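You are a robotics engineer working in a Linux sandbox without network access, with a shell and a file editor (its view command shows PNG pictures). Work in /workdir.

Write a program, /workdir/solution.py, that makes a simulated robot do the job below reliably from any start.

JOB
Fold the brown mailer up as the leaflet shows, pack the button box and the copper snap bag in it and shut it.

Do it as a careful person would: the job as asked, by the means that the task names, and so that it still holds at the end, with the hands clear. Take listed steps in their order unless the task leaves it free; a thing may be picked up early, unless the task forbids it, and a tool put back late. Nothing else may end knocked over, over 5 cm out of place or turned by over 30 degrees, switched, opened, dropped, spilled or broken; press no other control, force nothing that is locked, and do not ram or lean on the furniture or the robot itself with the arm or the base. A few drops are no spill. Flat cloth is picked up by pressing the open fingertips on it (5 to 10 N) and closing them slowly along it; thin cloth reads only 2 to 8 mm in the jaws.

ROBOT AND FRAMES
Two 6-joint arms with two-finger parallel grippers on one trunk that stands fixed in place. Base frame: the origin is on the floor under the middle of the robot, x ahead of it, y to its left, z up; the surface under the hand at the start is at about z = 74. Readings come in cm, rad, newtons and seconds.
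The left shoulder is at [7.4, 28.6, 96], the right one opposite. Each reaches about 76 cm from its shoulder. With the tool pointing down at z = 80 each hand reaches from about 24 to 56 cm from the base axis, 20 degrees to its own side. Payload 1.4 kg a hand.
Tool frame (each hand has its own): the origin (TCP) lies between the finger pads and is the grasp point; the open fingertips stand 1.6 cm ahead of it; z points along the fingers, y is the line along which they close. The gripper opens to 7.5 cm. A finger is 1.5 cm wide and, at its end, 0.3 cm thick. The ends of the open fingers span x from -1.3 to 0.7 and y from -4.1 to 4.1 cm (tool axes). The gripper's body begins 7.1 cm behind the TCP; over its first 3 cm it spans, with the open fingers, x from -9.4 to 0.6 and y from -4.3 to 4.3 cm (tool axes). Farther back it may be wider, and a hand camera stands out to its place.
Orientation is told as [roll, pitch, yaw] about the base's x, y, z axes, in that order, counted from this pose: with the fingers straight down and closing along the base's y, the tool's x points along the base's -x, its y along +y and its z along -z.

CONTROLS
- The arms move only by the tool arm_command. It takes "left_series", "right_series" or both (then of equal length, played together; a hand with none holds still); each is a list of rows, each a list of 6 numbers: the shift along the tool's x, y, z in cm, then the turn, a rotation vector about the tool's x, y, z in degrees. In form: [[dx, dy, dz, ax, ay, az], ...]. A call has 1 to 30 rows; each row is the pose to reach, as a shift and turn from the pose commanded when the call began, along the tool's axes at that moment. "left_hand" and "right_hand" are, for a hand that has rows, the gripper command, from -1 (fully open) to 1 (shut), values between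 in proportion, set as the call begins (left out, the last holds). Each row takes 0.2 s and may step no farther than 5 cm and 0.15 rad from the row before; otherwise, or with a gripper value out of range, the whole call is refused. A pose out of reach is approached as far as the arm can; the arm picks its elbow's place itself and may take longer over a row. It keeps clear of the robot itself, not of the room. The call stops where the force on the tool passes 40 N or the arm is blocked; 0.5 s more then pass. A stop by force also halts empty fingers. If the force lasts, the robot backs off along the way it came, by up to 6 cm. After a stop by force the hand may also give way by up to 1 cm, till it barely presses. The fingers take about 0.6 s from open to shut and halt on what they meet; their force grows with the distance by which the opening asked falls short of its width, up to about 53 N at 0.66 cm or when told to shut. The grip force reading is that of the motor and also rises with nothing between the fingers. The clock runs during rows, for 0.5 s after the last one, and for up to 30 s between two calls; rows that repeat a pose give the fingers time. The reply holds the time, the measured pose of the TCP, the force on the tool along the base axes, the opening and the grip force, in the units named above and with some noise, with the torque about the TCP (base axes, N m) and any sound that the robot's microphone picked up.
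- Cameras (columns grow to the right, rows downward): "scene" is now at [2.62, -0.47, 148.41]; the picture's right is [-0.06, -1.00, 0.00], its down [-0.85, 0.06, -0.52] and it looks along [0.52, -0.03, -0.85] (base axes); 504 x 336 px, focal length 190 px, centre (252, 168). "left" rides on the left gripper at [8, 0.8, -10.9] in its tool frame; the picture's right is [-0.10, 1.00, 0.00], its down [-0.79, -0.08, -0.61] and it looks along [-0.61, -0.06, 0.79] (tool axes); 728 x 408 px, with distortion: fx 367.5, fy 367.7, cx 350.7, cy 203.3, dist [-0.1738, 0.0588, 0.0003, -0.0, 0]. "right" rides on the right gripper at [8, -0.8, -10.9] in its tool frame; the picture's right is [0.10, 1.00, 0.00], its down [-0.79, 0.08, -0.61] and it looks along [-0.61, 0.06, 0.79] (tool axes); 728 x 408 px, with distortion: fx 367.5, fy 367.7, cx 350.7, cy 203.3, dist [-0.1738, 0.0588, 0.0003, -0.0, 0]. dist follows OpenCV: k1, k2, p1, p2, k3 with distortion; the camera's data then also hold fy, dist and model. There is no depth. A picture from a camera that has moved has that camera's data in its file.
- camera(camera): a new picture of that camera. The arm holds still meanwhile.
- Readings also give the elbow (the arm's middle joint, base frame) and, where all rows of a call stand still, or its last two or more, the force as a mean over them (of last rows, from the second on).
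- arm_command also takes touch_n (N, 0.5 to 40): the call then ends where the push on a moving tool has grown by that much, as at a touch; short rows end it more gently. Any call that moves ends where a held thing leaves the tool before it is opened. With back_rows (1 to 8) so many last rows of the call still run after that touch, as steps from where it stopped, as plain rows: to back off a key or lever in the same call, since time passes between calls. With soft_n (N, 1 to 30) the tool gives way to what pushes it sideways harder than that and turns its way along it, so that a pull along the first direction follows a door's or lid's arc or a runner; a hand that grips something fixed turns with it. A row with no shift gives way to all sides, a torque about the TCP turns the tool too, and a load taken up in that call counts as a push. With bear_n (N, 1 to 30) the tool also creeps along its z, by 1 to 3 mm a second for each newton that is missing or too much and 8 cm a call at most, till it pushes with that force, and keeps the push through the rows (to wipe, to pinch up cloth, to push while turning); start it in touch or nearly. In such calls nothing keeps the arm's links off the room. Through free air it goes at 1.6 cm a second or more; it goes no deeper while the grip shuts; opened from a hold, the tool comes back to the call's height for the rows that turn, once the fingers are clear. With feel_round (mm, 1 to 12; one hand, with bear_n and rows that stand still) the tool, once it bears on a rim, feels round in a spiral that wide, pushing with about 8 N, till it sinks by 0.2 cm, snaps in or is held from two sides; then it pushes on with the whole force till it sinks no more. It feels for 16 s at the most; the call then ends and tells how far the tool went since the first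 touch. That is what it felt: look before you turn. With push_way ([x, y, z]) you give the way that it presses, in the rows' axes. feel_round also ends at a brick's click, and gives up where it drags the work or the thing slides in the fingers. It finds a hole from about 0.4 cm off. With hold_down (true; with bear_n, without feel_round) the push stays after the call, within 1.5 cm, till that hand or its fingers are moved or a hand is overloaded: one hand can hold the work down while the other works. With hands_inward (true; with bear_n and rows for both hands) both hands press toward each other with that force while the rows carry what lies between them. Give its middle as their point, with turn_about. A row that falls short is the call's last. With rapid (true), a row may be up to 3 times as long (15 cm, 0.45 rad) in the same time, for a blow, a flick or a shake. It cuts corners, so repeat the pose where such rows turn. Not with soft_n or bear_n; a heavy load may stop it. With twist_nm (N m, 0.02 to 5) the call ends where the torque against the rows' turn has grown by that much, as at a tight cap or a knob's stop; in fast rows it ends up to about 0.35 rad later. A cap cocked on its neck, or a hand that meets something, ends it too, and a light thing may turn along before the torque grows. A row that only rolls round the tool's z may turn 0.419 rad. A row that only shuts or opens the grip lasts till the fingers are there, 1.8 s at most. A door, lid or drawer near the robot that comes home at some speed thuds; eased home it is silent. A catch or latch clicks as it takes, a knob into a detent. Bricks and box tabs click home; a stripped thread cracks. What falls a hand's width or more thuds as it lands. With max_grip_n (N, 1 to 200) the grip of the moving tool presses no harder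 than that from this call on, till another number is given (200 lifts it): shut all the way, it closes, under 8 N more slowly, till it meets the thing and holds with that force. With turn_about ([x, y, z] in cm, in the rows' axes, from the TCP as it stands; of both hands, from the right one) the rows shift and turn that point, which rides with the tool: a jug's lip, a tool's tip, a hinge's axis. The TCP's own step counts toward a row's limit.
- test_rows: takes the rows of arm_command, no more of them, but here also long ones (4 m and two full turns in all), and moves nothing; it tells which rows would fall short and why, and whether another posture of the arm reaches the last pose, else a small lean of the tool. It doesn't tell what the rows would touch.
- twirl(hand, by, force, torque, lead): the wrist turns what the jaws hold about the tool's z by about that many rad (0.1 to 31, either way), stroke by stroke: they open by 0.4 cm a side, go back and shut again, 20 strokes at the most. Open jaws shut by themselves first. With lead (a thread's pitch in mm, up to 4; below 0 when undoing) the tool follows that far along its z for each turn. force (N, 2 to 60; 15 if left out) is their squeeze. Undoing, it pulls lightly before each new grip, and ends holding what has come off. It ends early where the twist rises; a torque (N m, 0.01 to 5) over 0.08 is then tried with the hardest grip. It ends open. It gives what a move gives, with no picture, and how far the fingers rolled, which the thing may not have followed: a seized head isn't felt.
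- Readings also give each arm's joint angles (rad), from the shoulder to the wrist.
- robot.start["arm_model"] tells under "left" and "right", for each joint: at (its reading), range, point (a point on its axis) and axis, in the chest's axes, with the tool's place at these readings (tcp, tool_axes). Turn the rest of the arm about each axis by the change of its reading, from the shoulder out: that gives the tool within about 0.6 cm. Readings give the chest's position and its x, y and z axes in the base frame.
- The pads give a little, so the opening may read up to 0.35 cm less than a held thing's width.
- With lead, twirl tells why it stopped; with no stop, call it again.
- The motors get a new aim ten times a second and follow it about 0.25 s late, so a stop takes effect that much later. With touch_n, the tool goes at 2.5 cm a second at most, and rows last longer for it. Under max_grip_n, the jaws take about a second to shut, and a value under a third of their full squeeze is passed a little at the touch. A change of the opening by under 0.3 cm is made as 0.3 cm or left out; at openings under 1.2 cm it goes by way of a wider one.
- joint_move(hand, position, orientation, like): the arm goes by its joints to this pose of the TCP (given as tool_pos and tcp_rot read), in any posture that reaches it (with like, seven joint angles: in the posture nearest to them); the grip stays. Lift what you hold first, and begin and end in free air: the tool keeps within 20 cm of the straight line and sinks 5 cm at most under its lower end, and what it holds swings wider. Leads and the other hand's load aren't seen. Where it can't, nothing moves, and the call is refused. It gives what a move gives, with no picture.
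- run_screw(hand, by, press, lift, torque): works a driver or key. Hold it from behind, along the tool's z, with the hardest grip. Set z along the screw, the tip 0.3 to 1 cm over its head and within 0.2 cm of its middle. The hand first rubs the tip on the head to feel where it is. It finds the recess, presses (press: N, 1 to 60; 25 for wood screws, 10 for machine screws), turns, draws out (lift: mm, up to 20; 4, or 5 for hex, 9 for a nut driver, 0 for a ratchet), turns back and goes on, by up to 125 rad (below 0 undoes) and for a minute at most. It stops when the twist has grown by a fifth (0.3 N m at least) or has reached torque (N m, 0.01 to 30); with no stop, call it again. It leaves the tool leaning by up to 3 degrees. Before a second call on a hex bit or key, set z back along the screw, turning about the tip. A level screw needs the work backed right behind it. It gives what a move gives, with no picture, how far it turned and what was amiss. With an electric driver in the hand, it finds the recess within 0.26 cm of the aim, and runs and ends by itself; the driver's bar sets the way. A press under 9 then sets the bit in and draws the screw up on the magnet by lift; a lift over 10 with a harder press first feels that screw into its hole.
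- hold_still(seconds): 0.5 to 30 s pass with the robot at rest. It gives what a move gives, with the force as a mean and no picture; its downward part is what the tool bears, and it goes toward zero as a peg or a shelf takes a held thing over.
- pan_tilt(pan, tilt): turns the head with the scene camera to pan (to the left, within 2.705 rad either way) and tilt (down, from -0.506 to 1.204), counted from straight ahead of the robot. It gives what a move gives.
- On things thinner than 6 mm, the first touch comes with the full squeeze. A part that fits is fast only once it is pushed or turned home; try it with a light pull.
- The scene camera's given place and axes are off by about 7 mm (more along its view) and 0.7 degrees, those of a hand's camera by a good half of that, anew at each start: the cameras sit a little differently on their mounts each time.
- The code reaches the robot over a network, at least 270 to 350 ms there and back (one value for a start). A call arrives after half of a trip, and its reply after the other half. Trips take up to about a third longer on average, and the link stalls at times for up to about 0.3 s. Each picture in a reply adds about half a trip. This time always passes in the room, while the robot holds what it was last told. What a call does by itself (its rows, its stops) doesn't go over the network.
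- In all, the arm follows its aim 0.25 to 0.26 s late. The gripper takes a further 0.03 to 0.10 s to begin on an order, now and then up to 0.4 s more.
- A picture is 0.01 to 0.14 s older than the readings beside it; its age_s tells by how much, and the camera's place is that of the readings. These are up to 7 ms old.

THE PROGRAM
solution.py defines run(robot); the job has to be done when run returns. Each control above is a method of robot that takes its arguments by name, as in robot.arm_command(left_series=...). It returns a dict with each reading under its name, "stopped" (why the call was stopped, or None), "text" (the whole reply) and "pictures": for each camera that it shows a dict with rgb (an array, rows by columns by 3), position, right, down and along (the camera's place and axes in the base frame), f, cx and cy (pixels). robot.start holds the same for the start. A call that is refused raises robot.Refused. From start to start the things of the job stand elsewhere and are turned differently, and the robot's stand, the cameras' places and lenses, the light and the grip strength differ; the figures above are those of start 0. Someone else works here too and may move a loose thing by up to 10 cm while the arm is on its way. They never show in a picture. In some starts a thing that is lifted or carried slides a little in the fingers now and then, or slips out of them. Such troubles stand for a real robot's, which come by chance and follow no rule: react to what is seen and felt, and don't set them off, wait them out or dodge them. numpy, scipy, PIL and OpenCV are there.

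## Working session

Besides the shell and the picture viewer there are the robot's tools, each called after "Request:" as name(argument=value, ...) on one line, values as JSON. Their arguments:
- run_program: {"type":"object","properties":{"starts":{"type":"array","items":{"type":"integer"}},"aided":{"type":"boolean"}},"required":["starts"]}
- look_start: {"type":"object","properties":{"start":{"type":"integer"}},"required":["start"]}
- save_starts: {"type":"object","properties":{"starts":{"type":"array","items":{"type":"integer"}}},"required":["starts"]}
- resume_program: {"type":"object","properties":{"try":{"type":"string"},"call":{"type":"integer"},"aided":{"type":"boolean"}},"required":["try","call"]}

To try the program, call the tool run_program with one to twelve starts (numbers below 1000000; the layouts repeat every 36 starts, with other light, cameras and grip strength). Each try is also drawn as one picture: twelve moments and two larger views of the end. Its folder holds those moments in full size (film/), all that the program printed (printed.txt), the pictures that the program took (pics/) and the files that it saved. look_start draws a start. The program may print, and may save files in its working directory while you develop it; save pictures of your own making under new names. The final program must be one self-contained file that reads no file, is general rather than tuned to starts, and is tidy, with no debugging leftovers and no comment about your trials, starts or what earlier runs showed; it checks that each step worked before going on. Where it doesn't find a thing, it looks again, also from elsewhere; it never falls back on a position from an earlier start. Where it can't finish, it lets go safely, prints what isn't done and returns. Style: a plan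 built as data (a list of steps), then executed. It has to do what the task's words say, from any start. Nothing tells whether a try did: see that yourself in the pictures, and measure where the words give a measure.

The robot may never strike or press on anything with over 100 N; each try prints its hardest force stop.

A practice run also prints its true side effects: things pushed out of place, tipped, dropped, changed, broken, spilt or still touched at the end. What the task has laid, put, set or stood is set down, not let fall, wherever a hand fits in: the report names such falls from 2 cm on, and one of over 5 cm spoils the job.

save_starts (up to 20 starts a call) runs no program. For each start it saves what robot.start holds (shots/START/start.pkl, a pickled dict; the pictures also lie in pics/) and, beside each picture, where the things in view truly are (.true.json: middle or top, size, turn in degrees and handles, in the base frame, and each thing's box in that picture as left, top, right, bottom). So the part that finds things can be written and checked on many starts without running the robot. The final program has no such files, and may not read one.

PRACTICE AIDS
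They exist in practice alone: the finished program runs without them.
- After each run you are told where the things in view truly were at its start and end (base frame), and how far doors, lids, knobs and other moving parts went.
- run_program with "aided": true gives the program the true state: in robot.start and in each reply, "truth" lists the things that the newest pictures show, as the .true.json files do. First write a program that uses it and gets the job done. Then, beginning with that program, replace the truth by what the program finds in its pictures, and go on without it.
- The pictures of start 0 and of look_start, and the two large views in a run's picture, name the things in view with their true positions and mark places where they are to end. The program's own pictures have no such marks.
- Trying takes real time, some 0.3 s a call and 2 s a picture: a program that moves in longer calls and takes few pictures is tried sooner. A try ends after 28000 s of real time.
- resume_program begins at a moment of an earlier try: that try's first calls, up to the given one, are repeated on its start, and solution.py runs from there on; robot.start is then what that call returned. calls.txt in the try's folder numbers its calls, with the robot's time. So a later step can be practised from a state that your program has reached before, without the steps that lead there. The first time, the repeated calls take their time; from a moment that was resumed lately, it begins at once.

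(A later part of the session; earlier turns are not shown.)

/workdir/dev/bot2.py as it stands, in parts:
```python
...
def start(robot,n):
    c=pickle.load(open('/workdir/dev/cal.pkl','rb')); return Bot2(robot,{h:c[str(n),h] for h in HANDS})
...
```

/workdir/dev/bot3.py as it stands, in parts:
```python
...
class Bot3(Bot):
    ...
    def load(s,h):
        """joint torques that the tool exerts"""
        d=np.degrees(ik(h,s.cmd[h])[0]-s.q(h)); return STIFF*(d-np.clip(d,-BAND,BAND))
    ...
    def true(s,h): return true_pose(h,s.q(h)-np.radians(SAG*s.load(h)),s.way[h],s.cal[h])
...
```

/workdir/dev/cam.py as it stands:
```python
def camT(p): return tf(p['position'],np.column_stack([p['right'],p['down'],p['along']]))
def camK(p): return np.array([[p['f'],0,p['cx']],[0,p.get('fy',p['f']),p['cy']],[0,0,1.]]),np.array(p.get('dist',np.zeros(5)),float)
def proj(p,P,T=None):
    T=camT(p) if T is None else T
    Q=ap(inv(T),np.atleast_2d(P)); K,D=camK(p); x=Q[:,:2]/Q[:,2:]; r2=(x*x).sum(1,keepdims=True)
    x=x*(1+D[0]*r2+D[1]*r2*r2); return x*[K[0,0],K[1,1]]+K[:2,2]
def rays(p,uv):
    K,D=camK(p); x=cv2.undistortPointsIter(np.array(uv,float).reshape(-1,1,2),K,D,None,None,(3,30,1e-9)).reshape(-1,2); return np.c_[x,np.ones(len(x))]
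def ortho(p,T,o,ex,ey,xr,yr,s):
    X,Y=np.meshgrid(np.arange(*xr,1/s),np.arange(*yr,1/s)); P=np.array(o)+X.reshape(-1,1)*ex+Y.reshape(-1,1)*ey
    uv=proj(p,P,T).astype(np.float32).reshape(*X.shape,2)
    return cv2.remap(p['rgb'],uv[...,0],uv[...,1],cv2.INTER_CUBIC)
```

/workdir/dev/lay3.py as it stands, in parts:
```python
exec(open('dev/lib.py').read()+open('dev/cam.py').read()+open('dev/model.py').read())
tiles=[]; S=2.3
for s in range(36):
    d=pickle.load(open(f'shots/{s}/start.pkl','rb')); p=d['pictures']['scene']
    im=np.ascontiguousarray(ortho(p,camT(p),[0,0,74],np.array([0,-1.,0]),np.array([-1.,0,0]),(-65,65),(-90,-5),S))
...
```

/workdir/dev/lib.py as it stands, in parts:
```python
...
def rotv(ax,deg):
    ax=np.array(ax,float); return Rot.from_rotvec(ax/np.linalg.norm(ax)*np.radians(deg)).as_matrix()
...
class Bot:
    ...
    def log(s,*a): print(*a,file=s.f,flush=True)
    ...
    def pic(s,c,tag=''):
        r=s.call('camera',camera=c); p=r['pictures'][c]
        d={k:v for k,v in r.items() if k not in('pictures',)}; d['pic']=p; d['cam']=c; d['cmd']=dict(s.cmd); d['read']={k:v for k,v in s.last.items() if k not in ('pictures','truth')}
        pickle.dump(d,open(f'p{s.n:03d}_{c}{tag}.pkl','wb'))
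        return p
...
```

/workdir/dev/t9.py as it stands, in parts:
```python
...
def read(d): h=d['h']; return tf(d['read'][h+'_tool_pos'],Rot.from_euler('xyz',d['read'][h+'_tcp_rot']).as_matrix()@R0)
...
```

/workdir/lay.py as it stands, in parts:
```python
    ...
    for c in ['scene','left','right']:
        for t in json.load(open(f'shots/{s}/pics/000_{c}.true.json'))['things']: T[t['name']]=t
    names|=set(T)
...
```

View /workdir/start0/pics/000_scene.png

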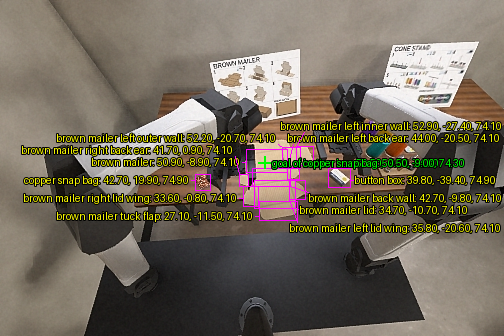

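View /workdir/v/a.png

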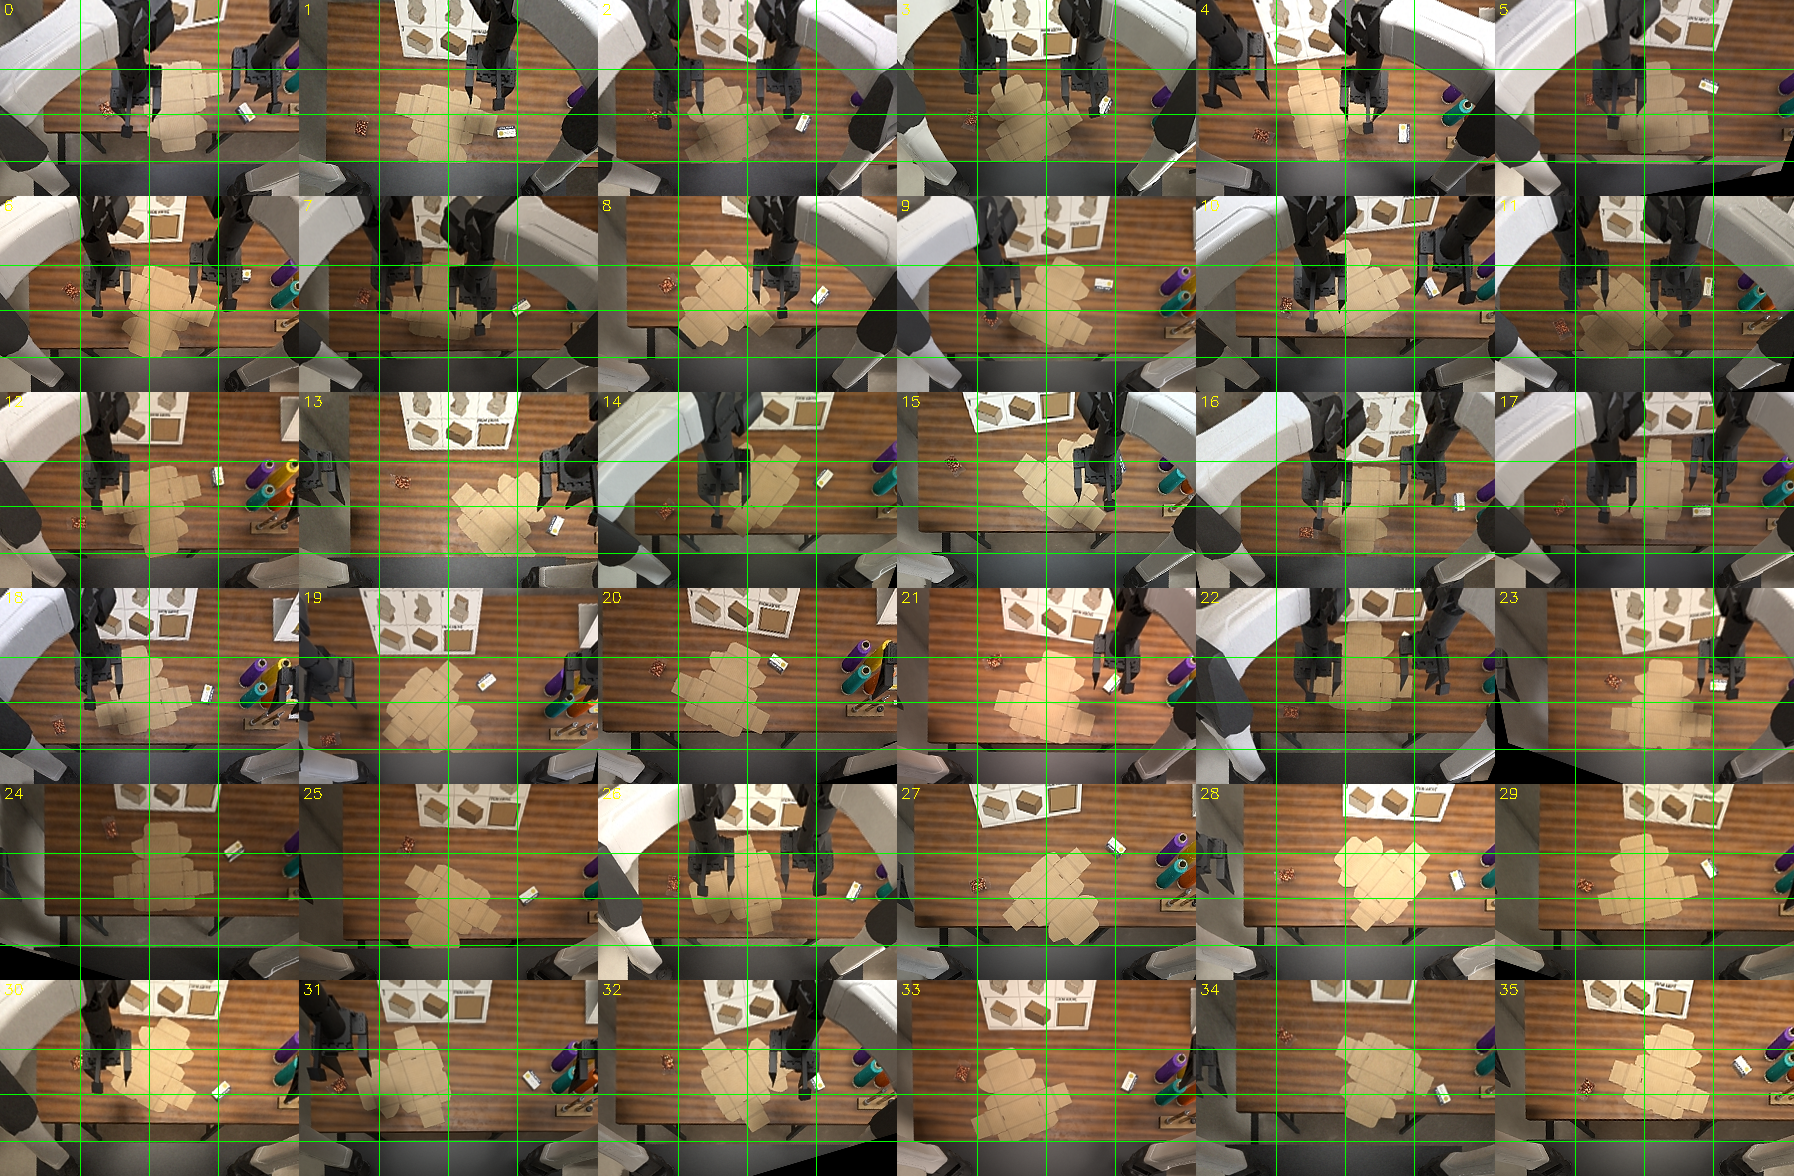

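```bash
cd /workdir; python - <<'E'
import json,glob
for s in range(36):
    T={}
    for f in glob.glob(f'shots/{s}/pics/*.true.json'):
        for t in json.load(open(f))['things']: T[t['name']]=t
    g=lambda n:('%5.1f %5.1f %4.0f'%(*T[n]['centre'][:2],T[n]['yaw'])) if n in T else ' '*16
    print(s,g('brown mailer'),'|',g('button box'),'|',g('copper snap bag'),'|',[n for n in T if not n.startswith('brown mailer') and n not in('button box','copper snap bag')][:2])
E
cat runs/073*/calls.txt | tail -3
```

```text
0  50.9  -8.9   96 |  39.8 -39.4   35 |  42.7  19.9  -64 | []
1  39.9   0.4   77 |  32.1 -25.0  -86 |  34.3  36.3 -102 | []
2  30.3   5.5  -63 |  35.6 -25.3  154 |  39.4  39.0  168 | []
3  30.9   4.5  -61 |  43.1 -25.6  154 |  36.8  31.6   73 | []
4  39.3  11.1 -168 |  30.1 -25.0  180 |  29.2  34.1  160 | []
5  34.9  -5.5  -85 |  51.0 -26.6 -111 |  45.7  20.9 -175 | ['knurled mast rod', 'plain mast rod']
6  43.7  -6.8   68 |  52.0 -38.4   90 |  46.3  32.4  136 | []
7  39.3   2.5  -97 |  40.6 -31.0  -57 |  45.5  36.6   73 | []
8  46.7   6.2   44 |  44.5 -30.8  141 |  50.5  33.3 -143 | []
9  39.7  -0.1 -117 |  52.3 -25.9   83 |  37.3  23.6  139 | ['knurled mast rod', 'plain mast rod']
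10  42.9  -7.3  -62 |  48.2 -36.0   29 |  39.8  25.1   80 | []
11  40.2   5.0   47 |  48.9 -28.8  173 |  31.7  34.3  115 | []
12  46.1  -0.3  101 |  53.2 -28.8    8 |  34.0  31.4    3 | ['knurled mast rod', 'plain mast rod']
13  32.1 -20.0 -135 |  31.6 -45.7  -24 |  50.5  19.8   -4 | []
14  46.1  -5.0  -36 |  50.7 -30.1  -41 |  38.3  37.2 -134 | ['knurled mast rod', 'plain mast rod']
15  44.5  -4.6 -127 |  55.4 -28.9 -160 |  55.5  40.5  127 | []
16  47.3  -5.1   88 |  42.5 -48.0    4 |  29.1  17.0  180 | []
17  46.8  -6.1   -4 |  37.2 -24.9  -89 |  39.3  34.9 -146 | []
18  39.7   2.0  -77 |  44.3 -26.6  164 |  31.0  39.5  -73 | ['knurled mast rod', 'plain mast rod']
19  40.4  11.5  138 |  49.1 -15.8  -52 |  24.9  51.3 -169 | ['knurled mast rod', 'teal thread cone']
20  39.9  10.8 -115 |  56.3 -13.6   53 |  55.4  37.3 -118 | ['knurled mast rod', 'plain mast rod']
21  36.0   1.3 -105 |  47.9 -27.6  140 |  57.6  23.5   25 | []
22  48.0  -5.4  -93 |  65.2 -25.1   59 |  35.9  25.4   -5 | []
23  31.2  -7.1  -95 |  46.3 -31.8  -93 |  48.2  12.5  145 | []
24  45.8  -5.1  -87 |  59.3 -34.9  127 |  69.8  17.9  -75 | ['knurled mast rod', 'plain mast rod']
25  39.8  -0.8   59 |  40.3 -33.0  125 |  62.2  18.8   62 | ['knurled mast rod', 'plain mast rod']
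26  45.5  -2.4   14 |  41.9 -46.4  153 |  44.7  31.2   83 | []
27  43.6   0.2  132 |  60.3 -28.8   49 |  45.3  28.3 -166 | ['knurled mast rod', 'plain mast rod']
28  44.7 -17.5  -40 |  46.7 -45.9 -160 |  49.4  28.1   15 | ['knurled mast rod', 'plain mast rod']
29  42.9  -0.9  -78 |  54.0 -27.6 -147 |  47.1  27.2  -24 | ['knurled mast rod', 'plain mast rod']
30  47.1   2.7 -118 |  41.0 -28.9  133 |  54.2  32.1 -154 | ['knurled mast rod', 'plain mast rod']
31  46.1  10.5   17 |  44.4 -37.6 -140 |  41.7  44.8   41 | ['knurled mast rod', 'plain mast rod']
32  44.7   4.7 -149 |  45.6 -29.9   25 |  53.2  33.9   96 | []
33  31.8  10.5  -69 |  43.2 -35.2  154 |  48.6  35.2 -108 | ['knurled mast rod', 'teal thread cone']
34  52.7 -17.3   65 |  40.1 -41.5   25 |  64.6  25.2  138 | ['knurled mast rod', 'plain mast rod']
35  41.7  -5.8 -109 |  49.7 -40.7   39 |  40.2  25.7   53 | ['knurled mast rod', 'plain mast rod']
229 623.9 s camera
230 645.0 s hold_still
231 645.4 s camera
```

```bash
cd /workdir; python - <<'E'
import json,glob
from PIL import Image,ImageDraw
import numpy as np
for name,out in (('copper snap bag','v/a.png'),('button box','v/b.png')):
    L=[]
    for f in glob.glob('shots/*/pics/*.true.json'):
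        if 'scene' in f: continue
        for t in json.load(open(f))['things']:
            if t['name']==name and 'box' in t:
                b=t['box']; L.append(((b[2]-b[0])*(b[3]-b[1]),f,b))
    L.sort(reverse=True); W=Image.new('RGB',(1500,600))
    for i,(a,f,b) in enumerate(L[:10]):
        im=Image.open(f.replace('.true.json','.png')); cx,cy=(b[0]+b[2])//2,(b[1]+b[3])//2
        im=im.crop((cx-75,cy-75,cx+75,cy+75)).resize((300,300),Image.BICUBIC); ImageDraw.Draw(im).text((3,3),f[6:-10],fill=(255,255,0))
        W.paste(im,(i%5*300,i//5*300))
    W.save(out); print(len(L))
E
```

```text
51
53
```

View /workdir/v/a.png

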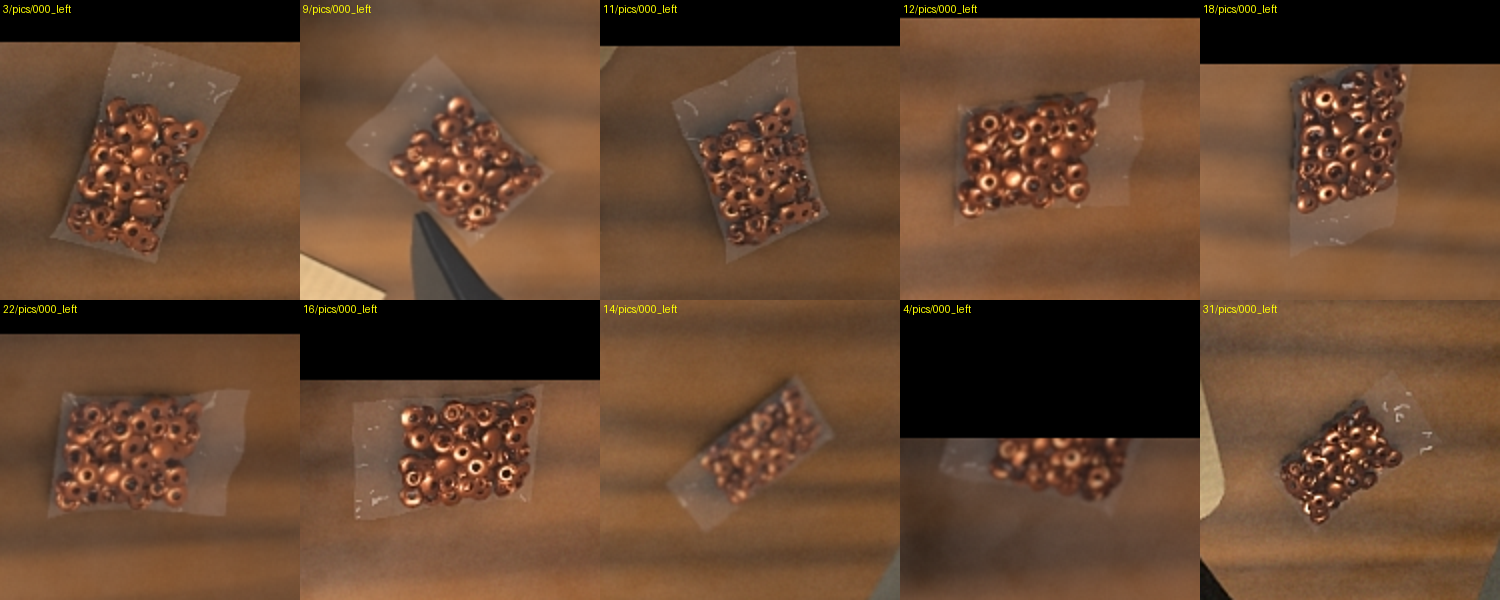

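View /workdir/v/b.png

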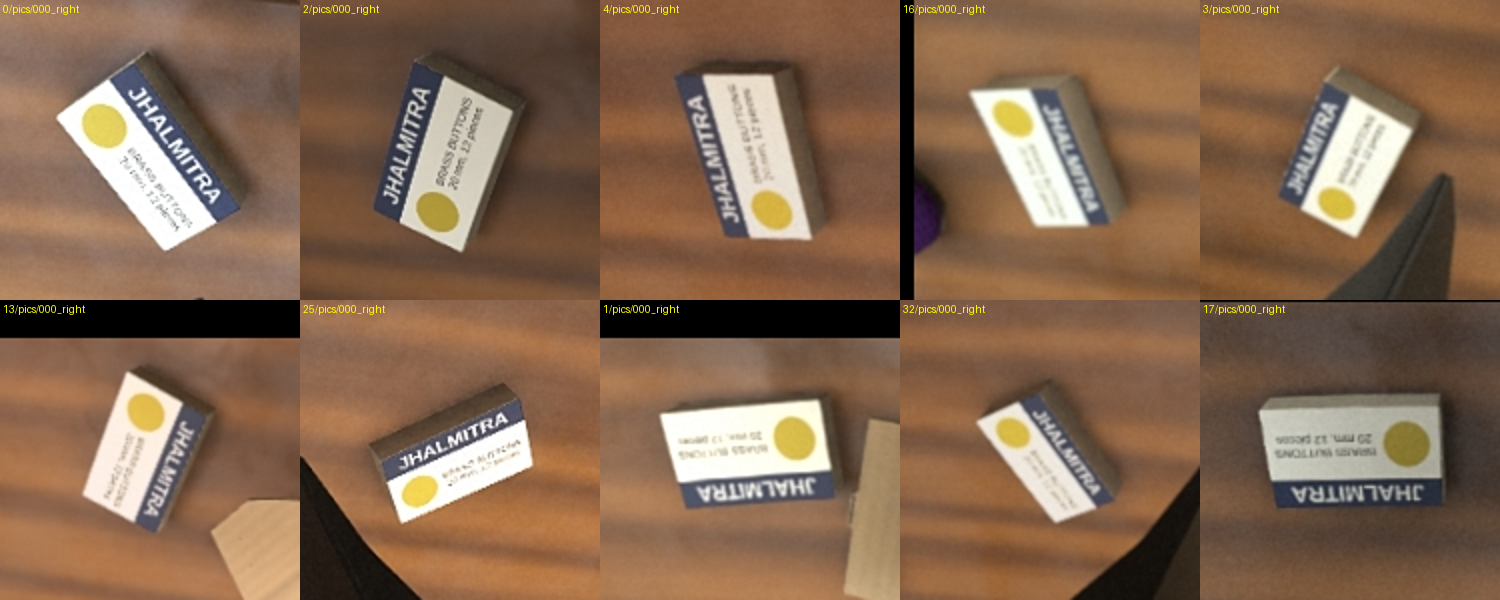

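```bash
cd /workdir; cat > dev/u1.py <<'E'
exec(open('dev/lib.py').read()+open('dev/cam.py').read())
import json,glob,sys
from scipy.ndimage import gaussian_filter as gf
name=sys.argv[1]; cams=sys.argv[2].split(','); tiles=[]; S=10
for s in range(36):
    d=pickle.load(open(f'shots/{s}/start.pkl','rb'))
    for c in cams:
        for t in json.load(open(f'shots/{s}/pics/000_{c}.true.json'))['things']:
            if t['name']==name and 'box' in t:
                p=d['pictures'][c]; b=t['box']
                if c!='scene' and (min(b[:2])<5 or b[2]>720 or b[3]>400 or (b[2]-b[0])*(b[3]-b[1])<3500): continue
                R=rotv([0,0,1],t['yaw'])
                im=ortho(p,camT(p),[*t['centre'][:2],75.2],R[:,0],-R[:,1],(-6,6),(-7,7),S).astype(np.float32)+4
                L=np.log(im[...,1]); hp=gf(np.abs(L-gf(L,4)),3); so=gf(im,(1.5,1.5,0)); bl=np.log(so[...,2]/so[...,0]); hu=np.log(so[...,1]/so[...,0])
                g=lambda a:np.repeat(np.clip(a,0,255)[...,None],3,2)
                tiles.append(np.vstack([im,g(hp*1000),g(100+(bl-np.median(bl))*600),g(128+(hu-np.median(hu))*800)]))
tiles=tiles[:28]; tiles+=[0*tiles[0]]*(28-len(tiles))
cv2.imwrite('v/a.png',np.vstack([np.hstack(tiles[i:i+14]) for i in (0,14)])[...,::-1].clip(0,255).astype(np.uint8))
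E
python dev/u1.py 'copper snap bag' left,right
```

```text
(no output)
```

View /workdir/v/a.png

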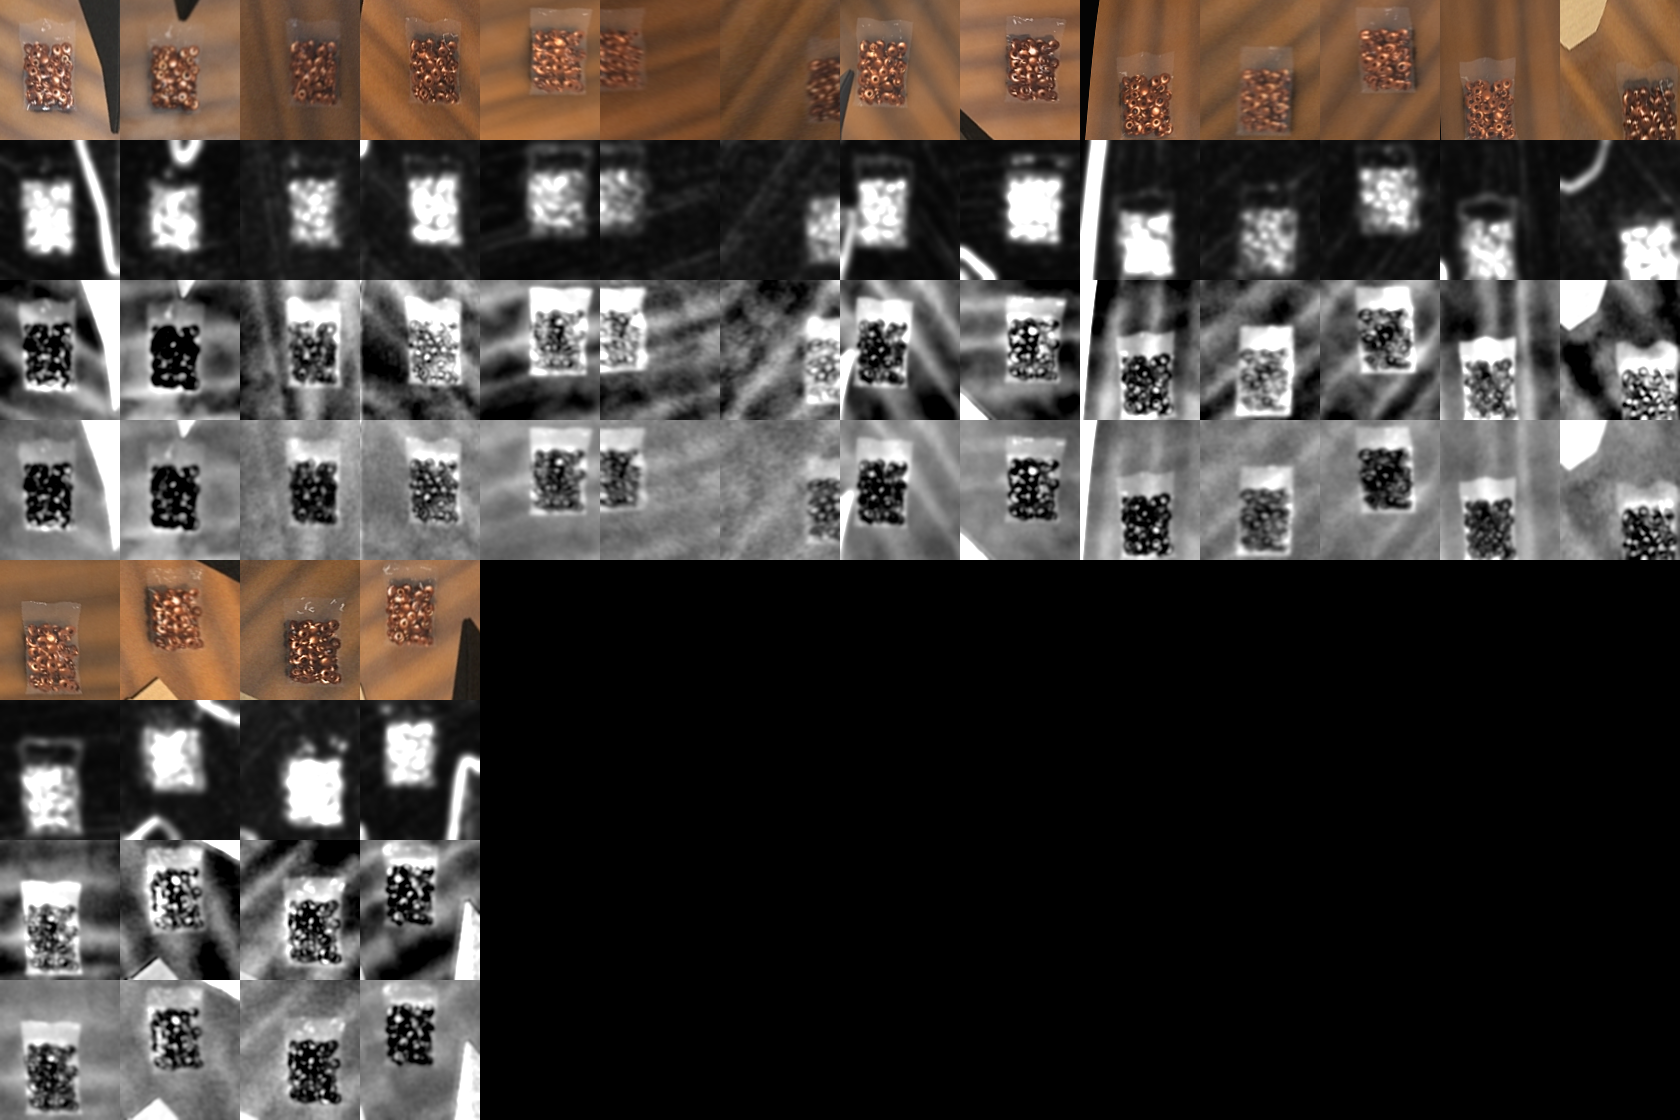

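```bash
cd /workdir; cat runs/*/log.txt | grep '^#' | sed 's/^.*gap[0-9.]* *//' | grep -v '^#\|^$' | sed 's/[0-9][0-9.]*/N/g' | cut -c1-330 | sort | uniq -c | sort -rn | head -20; grep -h SOUND runs/*/log.txt | sort | uniq -c; python - <<'E'
import pickle
d=pickle.load(open('/workdir/runs/073_start31/p003_scene.pkl','rb')); print(d.keys()); print(d['text'][:1500]); print({k:v for k,v in d['pic'].items() if k!='rgb'}); print(d['read']['text'][:1800])
E
```

```text
     24 right hand out of reach, approached as far as the arm can: row N (row N: joint N at its end (N is at the shoulder); short by N cm and N rad)
     20 stopped in row N (right hand): the force on the tool passed its limit at N N (t
     19 right hand out of reach, approached as far as the arm can: row N (row N: the arm would meet the robot's body; short by N cm and N rad)
     14 stopped in row N (right hand): the force on the tool changed by as much as was 
      6 the left forearm leant on something, up to N N: 
      6 stops so far: N, the hardest at N N
      6 stopped in row N (right hand): the force on the tool changed by as much as was a
      6 left hand out of reach, approached as far as the arm can: row N (row N: the arm would meet the robot's body; short by N cm and N rad)
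      6 left hand out of reach, approached as far as the arm can: row N (row N: joint N at its end (N is at the shoulder); short by N cm and N rad)
      4 stopped in row N (left hand): the force on the tool changed by as much as was a
      4 left hand out of reach, approached as far as the arm can: row N (row N: the arm would meet the other arm; short by N cm and N rad)
      3 stopped in row N (left hand): the force on the tool passed its limit at N N (th
      3 left_mean force: [-N, N, -N] right_mean force: [-N, -N, -N]
      3 heard: click
      2 stopped in row N (right hand): the held thing left the tool; the commanded pose 
      2 stopped in row N (right hand): the held thing left the tool; the commanded pose
      2 stopped in row N (right hand): the arm was blocked (hand on something outside);
      2 right hand out of reach, approached as far as the arm can: row N (row N: the arm would meet the other arm; short by N cm and N rad)
      1 the right forearm leant on something, up to N N: 
      1 stopped in row N (right hand): the held thing left the tool; the commanded pose is now the measured one
      3 > SOUND ['heard: click']
dict_keys(['stopped', 'text', 'taken', 'truth', 'pic', 'cam', 'cmd', 'read'])
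taken
{'position': array([2.3900e+00, 1.2000e-01, 1.4818e+02]), 'right': array([ 0.0169, -0.9999,  0.    ]), 'down': array([-0.8714, -0.0147, -0.4904]), 'along': array([ 0.4903,  0.0083, -0.8715]), 'f': 230.4, 'cx': 252.0, 'cy': 168.0, 'age_s': 0.02}
t: 480.2
left_tool_pos: [26.69, 38.5, 97.69]
left_tcp_rot: [0.024, -0.392, 0.333]
left_wrist_force: [1.1, -0.6, 0.0]
left_wrist_torque: [-0.05, 0.01, 0.0]
left_finger_gap: 2.97
left_grasp_force: 0.1
left_joint angles: [-0.375, -0.386, 0.0, 2.154, 0.983, 1.58, -0.038]
left_elbow: [-1.41, 27.1, 120.48]
right_tool_pos: [26.96, -38.27, 96.82]
right_tcp_rot: [0.012, -0.358, -0.358]
right_wrist_force: [0.1, 0.5, -0.1]
right_wrist_torque: [-0.01, 0.02, -0.01]
right_finger_gap: 1.96
right_grasp_force: 0.1
right_joint angles: [-0.386, -0.347, 0.0, 2.157, 0.974, 1.548, -0.026]
right_elbow: [-0.51, -27.4, 120.8]
chest position: [-0.02, 0.01, 96.01]
chest axes: [[1.0, 0.0, 0.0], [0.0, 1.0, 0.0], [0.0, 0.0, 1.0]]
head pan, tilt: [0.017, 1.058]
stops so far: 1, the hardest at 40 N
```

```bash
cd /workdir; for r in 036 062 064 065 067 073; do echo "== $r"; grep '^>' runs/${r}_start31/log.txt | cut -c1-170; done | head -150
```

```text
== 036
> pinched |  | tip [-2.75 20.08  0.03] F [  0.2   1.8 -19.1] gap 6.73 slid [0.1 0.2] 0.0
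> top | tuck=16 | tip [-2.8  20.6   0.44] F [0. 0. 0.] gap 5.83 slid [0. 0.] 0.0
> free | tuck=16 | tip [-2.34 19.63  6.52] F [-0.7  0.3  2.6] gap 7.5 slid [ 0.1 -0. ] 0.0
> pinched | tuck=17 | tip [-2.47 19.31  0.04] F [  0.1   3.4 -14.6] gap 6.93 slid [0. 0.] 0.0
> top | tuck=51 | tip [-2.52 20.24  0.29] F [  1.    0.2 -13.5] gap 5.02 slid [ 0.1 -1.1] 0.0
> free | tuck=28 | tip [-2.36 19.45  6.59] F [-0.8  0.1  3.8] gap 7.48 slid [ 0.1 -1.1] 0.0
> gripped | tuck=30 | tip [-2.48 23.78  1.51] F [-1.   0.5 -0.4] gap 0.22 slid [0. 0.] 1.0
> moved | tuck=31 | tip [-2.01 24.15  1.55] F [-1.4  0.9  0.6] gap 0.22 slid [0.6 0.4] 1.0
> let go | tuck=28 | tip [-2.12 27.99  8.19] F [-3.2  2.9  1.9] gap 2.42 slid [0.6 0.4] 1.0
> pinched | tuck=28 | tip [-4.83 -4.78  0.3 ] F [  0.3  -2.1 -20.5] gap 6.51 slid [-0.  -0.1] 0.0
> top | front=41 tuck=28 | tip [-5.04 -5.29  0.59] F [  1.7  -0.1 -13.9] gap 5.72 slid [0. 0.] 0.0
> free | front=15 tuck=28 | tip [-4.36 -4.49  6.77] F [0.3 0.1 0.4] gap 7.5 slid [ 0.1 -0. ] 0.0
> pinched | front=15 tuck=28 | tip [-4.77 -4.54  0.3 ] F [  0.5  -2.5 -17.8] gap 6.45 slid [-0.  -0.1] 0.0
> top | front=54 tuck=28 | tip [-4.99 -5.21  0.63] F [  1.8   0.5 -13.1] gap 5.57 slid [0. 0.] 0.0
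> free | front=22 tuck=28 | tip [-4.23 -4.39  6.91] F [ 0.1  0.  -0.1] gap 7.46 slid [0. 0.] 0.0
== 062
> hold | front=22 tuck=28 | tip [-0.43  2.41  0.31] F [  0.2  -0.1 -12.6] gap 0.0 slid [0. 0.] 0.0 
> 90 | front=83 tuck=28 | tip [-2.52 -5.88  4.15] F [-0.3  3.5  0.3] gap 0.0 slid [0. 0.] 0.0 {'finger/front': -0.1}
> 135 | front=133 tuck=28 | tip [-2.57 -2.48  3.2 ] F [ 0.5  3.9 -2.1] gap 0.0 slid [0. 0.] 0.0 {'finger/front': -2.7}
> pressed | front=140 tuck=28 fearR=-10 fearL=-10 | tip [-2.75 -1.92  2.9 ] F [  1.5   4.9 -10.5] gap 0.0 slid [0. 0.] 0.0 {'finger/front': -0.5}
> 48 | front=144 back=32 lid=13 tuck=36 fearR=-15 fearL=-15 | tip [-0.22 18.03 13.47] F [ 0.3 -2.3 -1.1] gap 0.0 slid [0.  0.1] 0.0 {'finger/tuck': -0.5}
> 76 | front=144 back=61 lid=12 tuck=38 fearR=-16 fearL=-16 | tip [-0.16  9.74 17.96] F [ 0.7 -1.6 -0.6] gap 0.0 slid [0.  0.1] 0.0 {'finger/tuck': -1.4}
> 110 | front=144 back=96 lid=12 tuck=38 fearR=-16 fearL=-16 | tip [-0.2  -0.94 17.44] F [ 0.7 -0.8 -1.5] gap 0.0 slid [0.  0.1] 0.0 {'finger/tuck': -3.9, 'body/tuck': -1
> off | front=144 back=50 tuck=28 fearR=-18 fearL=-18 | tip [-0.07 21.88  4.88] F [0.2 1.  1.1] gap 0.0 slid [0.  0.1] 0.0 {'finger/tuck': 0.5}
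> under | front=145 back=50 tuck=28 fearR=-18 fearL=-18 | tip [-0.12 10.14  2.07] F [ 0.7 -0.9 -0.3] gap 0.0 slid [0.  0.1] 0.0 
> 100 | front=145 back=101 tuck=28 fearR=-18 fearL=-18 | tip [-0.06  4.32  5.37] F [ 0.2 -1.6 -0.6] gap 0.0 slid [0.  0.1] 0.0 {'body/lid': -4.4, 'body/wingR': -4.4, 'bod
> 138 | front=145 back=135 tuck=28 fearR=-19 fearL=-19 | tip [-0.11  1.41  3.96] F [ 0.1 -1.9 -1.9] gap 0.0 slid [0.  0.1] 0.0 {'finger/back': -3.1, 'finger/lid': -0.7}
> pressed | front=145 back=141 lid=-4 tuck=26 bearR=-7 fearR=-19 bearL=-7 fearL=-19 | tip [-0.35  0.84  3.58] F [  1.2  -7.4 -13.7] gap 0.0 slid [0.  0.1] 0.0 {'finger/ba
> held | front=145 back=145 lid=-9 tuck=23 bearR=-20 fearR=-20 bearL=-20 fearL=-20 | tip [-0.35  0.65  3.33] F [  0.7  -5.8 -14.1] gap 0.0 slid [0.  0.1] 0.0 
> held more | front=149 back=146 lid=-10 tuck=22 bearR=-24 fearR=-28 bearL=-24 fearL=-28 | tip [-0.49  0.52  3.23] F [  0.3  -6.5 -20.5] gap 0.0 slid [0.  0.1] 0.0 {'fing
> off | front=89 back=87 tuck=21 bearR=-11 fearR=-14 bearL=-11 fearL=-14 | tip [ -0.09 -14.02   8.93] F [ 0.  -0.1  0.1] gap 0.0 slid [0.1 0.4] -1.0 {'finger/back': 0.0, 
> end | front=89 back=87 tuck=21 bearR=-11 fearR=-14 bearL=-11 fearL=-14 | tip [-13.8  -32.37  21.49] F [-0.1 -0.   0.1] gap 0.0 slid [0.1 0.4] -1.0 
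== 064
> turn 17
> turn 19
> hold | front=90 back=82 lid=-1 tuck=21 bearR=-11 fearR=-14 bearL=-11 fearL=-14 wingL=1 | r 4.8,-5.0,4.0 F 0.9,-0.7,-9.2 g 0.26  
> ear top | fearL=144 | l -6.3,-2.8,1.9 F 2.1,-0.3,-1.0 g 0.0  
> ear off | fearL=85 | l -14.9,-1.8,4.9 F -1.6,-1.3,1.1 g 0.0  
> ear top | back=83 bearL=134 wingL=2 | l -6.6,3.6,2.4 F 4.1,1.7,-2.6 g 0.0 slid 0.2,0.2 -2 {'body/wingL': -1.5}
> ear off | bearL=78 | l -15.1,1.9,5.2 F 0.1,0.1,0.0 g 0.0 slid 0.2,0.2 -2 {'body/wingL': -1.5}
> end | front=87 back=82 fearL=84 | l -38.1,-16.2,21.9 F -0.0,-0.3,0.5 g 0.0  
> hold | front=90 lid=0 wingL=1 | l -5.1,-5.3,4.1 F -0.1,0.0,-10.1 g 0.26  
> ear top | fearR=145 | r 6.2,-2.7,2.0 F -3.3,0.4,-2.0 g 0.0  
> ear off | fearR=85 | r 14.9,-2.0,5.3 F 1.2,-0.6,1.2 g 0.0  
> ear top | back=83 bearR=141 wingR=2 | r 6.6,3.8,2.4 F -3.8,1.3,-2.5 g 0.0 slid -0.2,0.1 2 {'body/wingR': -1.5}
> ear off | back=84 bearR=83 | r 15.1,1.9,4.7 F 0.2,-0.2,0.1 g 0.0 slid -0.3,0.1 2 {'body/wingR': -1.8}
> call 54
> tilt 5 | outerL=4 | l -5.6,-5.3,4.4 F 0.2,0.1,0.3 g 0.26  
> tilt 0 | outerR=6 topR=3 innerR=3 outerL=1 | l -5.3,-5.3,4.1 F 0.8,0.4,-10.9 g 0.26  
> level | back=83 outerR=90 topR=89 innerR=14 bearR=90 fearR=90 wingR=1 | r 6.0,-1.3,6.1 F -0.8,1.2,-3.4 g 0.0  
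> press 12 | back=84 topR=92 innerR=22 | r 5.9,-1.1,5.8 F -0.8,-1.0,-9.9 g 0.0  
> press 22 | topR=93 | r 5.9,-1.5,5.4 F -2.2,-1.9,-19.7 g 0.0  
> held | back=86 topR=98 innerR=17 | r 5.9,-1.5,5.3 F -2.3,-1.9,-20.0 g 0.0  
> free | outerR=51 topR=57 innerR=9 bearR=83 fearR=87 | r 11.9,-1.1,9.2 F 1.8,-1.2,0.8 g 0.0  
> call 63
> upright | back=84 outerR=90 topR=72 innerR=10 bearR=90 fearR=90 | r 4.3,-0.6,7.5 F -1.3,-0.1,-0.7 g 4.99  
> 38 down | topR=95 innerR=30 | r 3.9,-0.4,4.1 F -0.5,-0.4,0.3 g 4.99  
> 54 down | back=85 topR=96 innerR=48 | r 5.5,-0.2,3.8 F -0.8,0.1,-1.7 g 3.41  
> 70 down | topR=97 innerR=55 | r 6.3,-0.1,3.7 F -0.3,0.0,-0.7 g 2.53  
> shut | back=86 outerR=89 topR=96 innerR=66 bearR=89 fearR=89 | r 7.0,-0.1,3.8 F -0.1,0.3,-0.8 g 1.76  
> call 69
> shut 30 | topR=94 innerR=68 | r 7.0,-0.1,3.8 F -0.1,0.2,-0.6 g 1.69  
> down | innerR=69 | r 6.8,0.0,3.9 F 0.4,0.6,-10.2 g 1.67  
> rock -6 | outerR=90 topR=89 innerR=74 bearR=91 fearR=92 | r 6.7,-0.0,3.8 F 1.0,-0.4,-5.5 g 1.78  
> rock -12 | outerR=91 topR=88 innerR=75 bearR=94 fearR=96 | r 6.6,-0.0,3.5 F 0.8,-0.3,-4.5 g 2.13  
> rock -18 |  | r 6.4,-0.1,3.3 F 0.5,-0.6,-3.0 g 2.51  {'hands': 1.8}
> SOUND ['heard: click']
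> open | back=88 outerR=90 topR=81 innerR=99 bearR=89 fearR=90 | r 6.7,-0.1,3.4 F -0.4,-0.2,-1.5 g 2.99  
> end | outerL=0 | r 37.9,-15.5,21.6 F 0.0,-0.1,0.1 g 2.99  
== 065
> x | front=89 tuck=21 bearR=83 fearR=85 bearL=78 fearL=84 wingL=1 | l -38.3,-15.5,21.7 F 0.0,0.0,0.0 g 1.96  
> hold | front=90 back=84 | l -4.9,-5.1,4.1 F -0.4,-0.2,-9.9 g 0.26  
> tilt 5 | outerL=4 | l -5.7,-5.2,4.4 F 0.5,0.4,0.2 g 0.26 slid -0.4,0.1 -0 
> tilt 0 | outerR=5 topR=3 innerR=2 outerL=1 | l -5.4,-5.2,4.1 F 2.0,0.7,-12.6 g 0.26 slid -0.6,0.0 1 
> level | back=83 outerR=90 topR=87 innerR=12 bearR=90 fearR=90 wingR=1 | r 5.6,-1.4,6.3 F -1.3,1.2,-3.5 g 0.0 slid -0.6,0.0 1 
> held | back=84 topR=89 innerR=11 | r 5.6,-1.4,6.2 F -0.8,0.8,-3.1 g 0.0 slid -0.6,0.0 1 
> free | front=91 outerR=50 topR=50 innerR=2 bearR=83 fearR=87 | r 14.1,-0.9,7.4 F 0.3,-0.6,-0.1 g 0.0 slid -0.6,0.0 1 
> call 17
> upright | back=83 outerR=90 topR=73 innerR=4 bearR=90 fearR=90 | r 4.1,-0.5,7.7 F -2.2,1.4,-3.3 g 4.95 slid -0.6,0.0 1 
> 38 down | topR=89 innerR=40 | r 3.9,-0.2,3.9 F 0.8,-0.9,-0.0 g 4.95 slid -0.6,0.0 1 
> 54 down | back=84 topR=90 innerR=56 | r 5.2,-0.1,3.5 F 0.5,0.9,-2.3 g 3.76 slid -0.6,0.0 1 
> 70 down | topR=92 innerR=69 | r 6.3,-0.1,3.4 F 0.4,0.5,-1.5 g 2.77 slid -0.6,0.0 1 
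> shut | topR=69 innerR=111 | r 7.4,-0.1,3.7 F 0.2,0.2,-0.7 g 1.43 slid -0.6,0.0 1 
> rock -8 | topR=60 innerR=119 | r 7.5,-0.1,3.9 F 0.2,0.1,-0.7 g 1.03 slid -0.6,0.0 1 
> rock 0 | innerR=120 | r 7.6,-0.1,4.0 F -0.3,0.4,-1.9 g 0.86 slid -0.6,0.0 1 
> rock -8 | topR=68 innerR=112 | r 7.4,-0.1,4.0 F 1.3,-1.0,1.7 g 0.99 slid -0.5,0.0 1 
> SOUND ['heard: click']
> rock -16 | topR=81 innerR=100 | r 7.3,-0.1,3.8 F 1.2,-1.2,3.5 g 1.34 slid -0.5,0.0 1 
> open | front=90 back=88 topR=78 innerR=102 | r 7.4,-1.1,2.7 F -0.0,-0.0,0.0 g 3.04 slid -0.5,0.0 1 
> end | outerL=0 | r 38.1,-16.9,21.4 F -0.1,-0.3,0.2 g 3.04  
> hold | back=89 topR=91 innerR=88 | r 3.3,-3.1,6.9 F 0.3,-0.3,-14.5 g 0.0 slid -4.4,1.8 1 
> tilt 5 | bearR=89 fearR=89 | r 5.2,-4.7,5.6 F -0.0,-0.0,-0.1 g 0.0 slid -4.4,1.8 1 
> tilt 0 |  | r 7.8,-7.9,0.6 F 0.0,-0.1,-0.1 g 0.0 slid -4.4,1.8 1 
> level | innerR=89 | l -6.2,-1.9,5.2 F 0.9,0.5,-0.7 g 0.0 slid -4.4,1.7 1 
> held |  | l -6.2,-1.8,5.1 F 0.7,0.3,-0.5 g 0.0 slid -4.4,1.7 1 
> free |  | l -14.1,-1.1,7.7 F 0.1,-0.0,0.1 g 0.0 slid -4.4,1.7 1 
> call 45
== 067
> hold | front=90 back=88 tuck=21 outerR=90 topR=78 innerR=102 wingR=1 bearL=78 fearL=84 wingL=1 | r 4.0,-5.2,4.2 F 0.6,-0.3,-9.5 g 0.26  
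> tilt 5 |  | r 4.7,-5.4,4.5 F -0.1,0.0,0.9 g 0.26  
> tilt 0 | front=91 outerL=6 topL=3 innerL=3 | r 4.4,-5.4,4.2 F -0.9,0.3,-11.0 g 0.26 slid 0.4,-0.3 -0 
> level | outerL=90 topL=83 innerL=11 bearL=90 fearL=90 | l -5.6,-1.4,6.4 F 1.0,1.3,-2.8 g 0.0 slid 0.4,-0.3 -0 
> held | topL=84 innerL=10 | l -5.6,-1.4,6.4 F 1.0,1.2,-2.6 g 0.0 slid 0.4,-0.3 -0 
> free | outerL=49 topL=47 innerL=2 bearL=85 fearL=87 | l -14.0,-1.2,7.6 F 0.0,0.0,-0.0 g 0.0 slid 0.4,-0.3 -0 
> upright | outerL=90 topL=70 innerL=5 bearL=90 fearL=90 | l -4.2,-0.6,7.7 F 2.2,1.3,-2.8 g 5.02 slid 0.4,-0.3 -0 
> 38 down | topL=99 innerL=25 | l -4.0,-0.3,4.0 F -0.3,-0.1,-0.3 g 4.99 slid 0.4,-0.3 -0 {'hands': 1.9}
> 54 down | innerL=39 | l -5.2,-0.2,3.8 F -0.4,0.9,-1.9 g 3.81 slid 0.4,-0.3 -0 {'hands': 1.8}
> 70 down | innerL=54 | l -6.3,-0.1,3.7 F -0.4,0.9,-2.3 g 2.84 slid 0.4,-0.3 -0 {'hands': 1.9}
> shut | topL=88 innerL=75 | l -6.8,-0.1,3.9 F -0.3,0.2,-0.3 g 2.11 slid 0.4,-0.3 -0 
> rock 0 | topL=69 innerL=111 | l -7.7,-0.2,4.2 F 0.4,0.4,-1.5 g 0.88 slid 0.4,-0.3 -0 
> SOUND ['heard: click']
> rock -20 | topL=95 innerL=86 | l -7.5,-0.1,3.9 F -0.6,-0.4,1.8 g 1.47 slid 0.4,-0.3 -0 {'hands': 1.1}
> open | back=89 topL=94 bearL=89 | l -7.2,-0.8,3.0 F 0.2,0.2,-1.1 g 2.97 slid 0.4,-0.3 -0 
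> end | lid=-2 topL=93 | l -38.2,-15.3,21.7 F 0.0,0.0,0.0 g 2.97  
> call 28
> lid held | back=90 lid=0 | l -6.2,5.1,10.0 F -0.2,-0.2,-5.1 g 0.22  
> tuck 90 | lid=1 tuck=73 fearL=89 wingL=2 | r 2.9,2.1,17.7 F 0.1,-0.9,-2.9 g 0.0  
> tuck 150 | lid=2 tuck=115 wingL=1 | r 2.4,3.3,15.5 F -1.1,3.1,-3.8 g 0.0  
> tuck 185 | lid=6 tuck=97 wingL=-2 | r 1.6,5.5,16.5 F -1.8,5.6,-5.0 g 0.0 slid 0.0,0.1 2 
> held |  | r 1.8,5.8,16.6 F -1.8,5.0,-4.8 g 0.0 slid 0.0,0.2 2 
> off | lid=0 tuck=62 wingL=0 | r 12.0,1.2,20.5 F 0.2,-0.3,-0.1 g 0.0  
> wing 90 | wingR=89 wingL=2 | r 8.2,1.3,12.4 F -2.0,0.2,-0.0 g 0.0  
> wing 150 | wingR=150 wingL=1 | r 5.0,3.0,12.3 F -1.1,0.6,-0.3 g 0.0  
> wing 185 | lid=3 wingR=172 wingL=-2 | r 4.0,4.9,12.2 F -1.3,2.0,-0.7 g 0.0 slid -0.3,0.3 2 
> held |  | r 4.0,5.0,12.2 F -1.3,2.0,-0.7 g 0.0 slid -0.3,0.3 2 
> off | lid=2 wingR=102 wingL=-1 | r 14.4,0.9,12.0 F 0.0,-0.1,0.2 g 0.0  
== 073
> lid held | front=91 back=90 tuck=21 outerR=90 topR=78 innerR=102 wingR=1 outerL=90 topL=93 innerL=86 wingL=1 | l -6.2,5.1,9.9 F -0.3,-0.4,-5.2 g 0.22  
> wing 90 | wingR=90 wingL=2 | r 8.2,1.6,11.7 F -1.4,-0.5,0.1 g 0.0 slid -0.1,-0.4 -1 
> wing 158 | wingR=159 wingL=1 | r 4.9,3.4,11.5 F -2.5,1.6,-0.2 g 0.0  
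> held |  | r 4.8,3.4,11.6 F -2.1,1.3,-0.2 g 0.0  
> off | wingR=93 | r 14.5,0.7,11.7 F 0.0,-0.1,0.2 g 0.0  
> tuck | front=90 tuck=94 | r 3.0,1.3,16.3 F -0.6,0.8,-2.5 g 0.0 slid -0.1,-0.4 -1 
> held | tuck=95 wingL=2 | r 3.1,1.3,16.3 F -0.4,0.5,-2.2 g 0.0 slid -0.0,-0.4 -1 
> off | tuck=55 wingL=1 | r 11.8,2.6,22.9 F 1.4,-0.8,0.5 g 0.0  
> tuck held |  | r 4.2,2.7,17.8 F 0.2,-0.7,-3.4 g 0.22  
> released |  | r 4.2,2.7,17.8 F 0.1,-0.6,-3.4 g 0.22  
> wing 90 | wingL=91 | l -8.1,1.5,11.7 F 1.7,0.0,0.6 g 0.0 slid -0.1,-0.6 1 
> wing 158 | lid=1 tuck=56 wingL=155 | l -4.9,3.5,11.6 F 2.6,1.7,-0.4 g 0.0  
> held |  | l -4.7,3.4,11.6 F 1.3,0.9,-0.1 g 0.0  
> off | wingL=91 | l -14.3,0.8,11.6 F -0.5,-0.5,-0.2 g 0.0  
> end | tuck=54 | r 38.1,-16.5,21.6 F -0.1,-0.2,0.6 g 3.01  
> call 36
> on | lid=2 tuck=56 | r 1.8,6.6,19.3 F 0.0,0.0,0.0 g 4.62  
> down | back=91 lid=8 tuck=112 | r 1.9,5.8,15.2 F 0.1,0.8,-3.0 g 4.62  
> wedge | lid=10 | r 2.0,3.7,14.0 F 0.0,0.2,-2.3 g 3.94  
> lid 30 | lid=17 tuck=121 | r 1.9,0.9,13.1 F -0.6,0.0,-2.5 g 3.92  
> lid 55 | lid=42 tuck=125 | r 1.8,-1.2,10.4 F 0.0,-0.1,-1.1 g 3.94  
> lid 70 | lid=62 tuck=124 | r 1.5,-1.9,8.1 F -0.5,1.2,-2.8 g 3.96  
```

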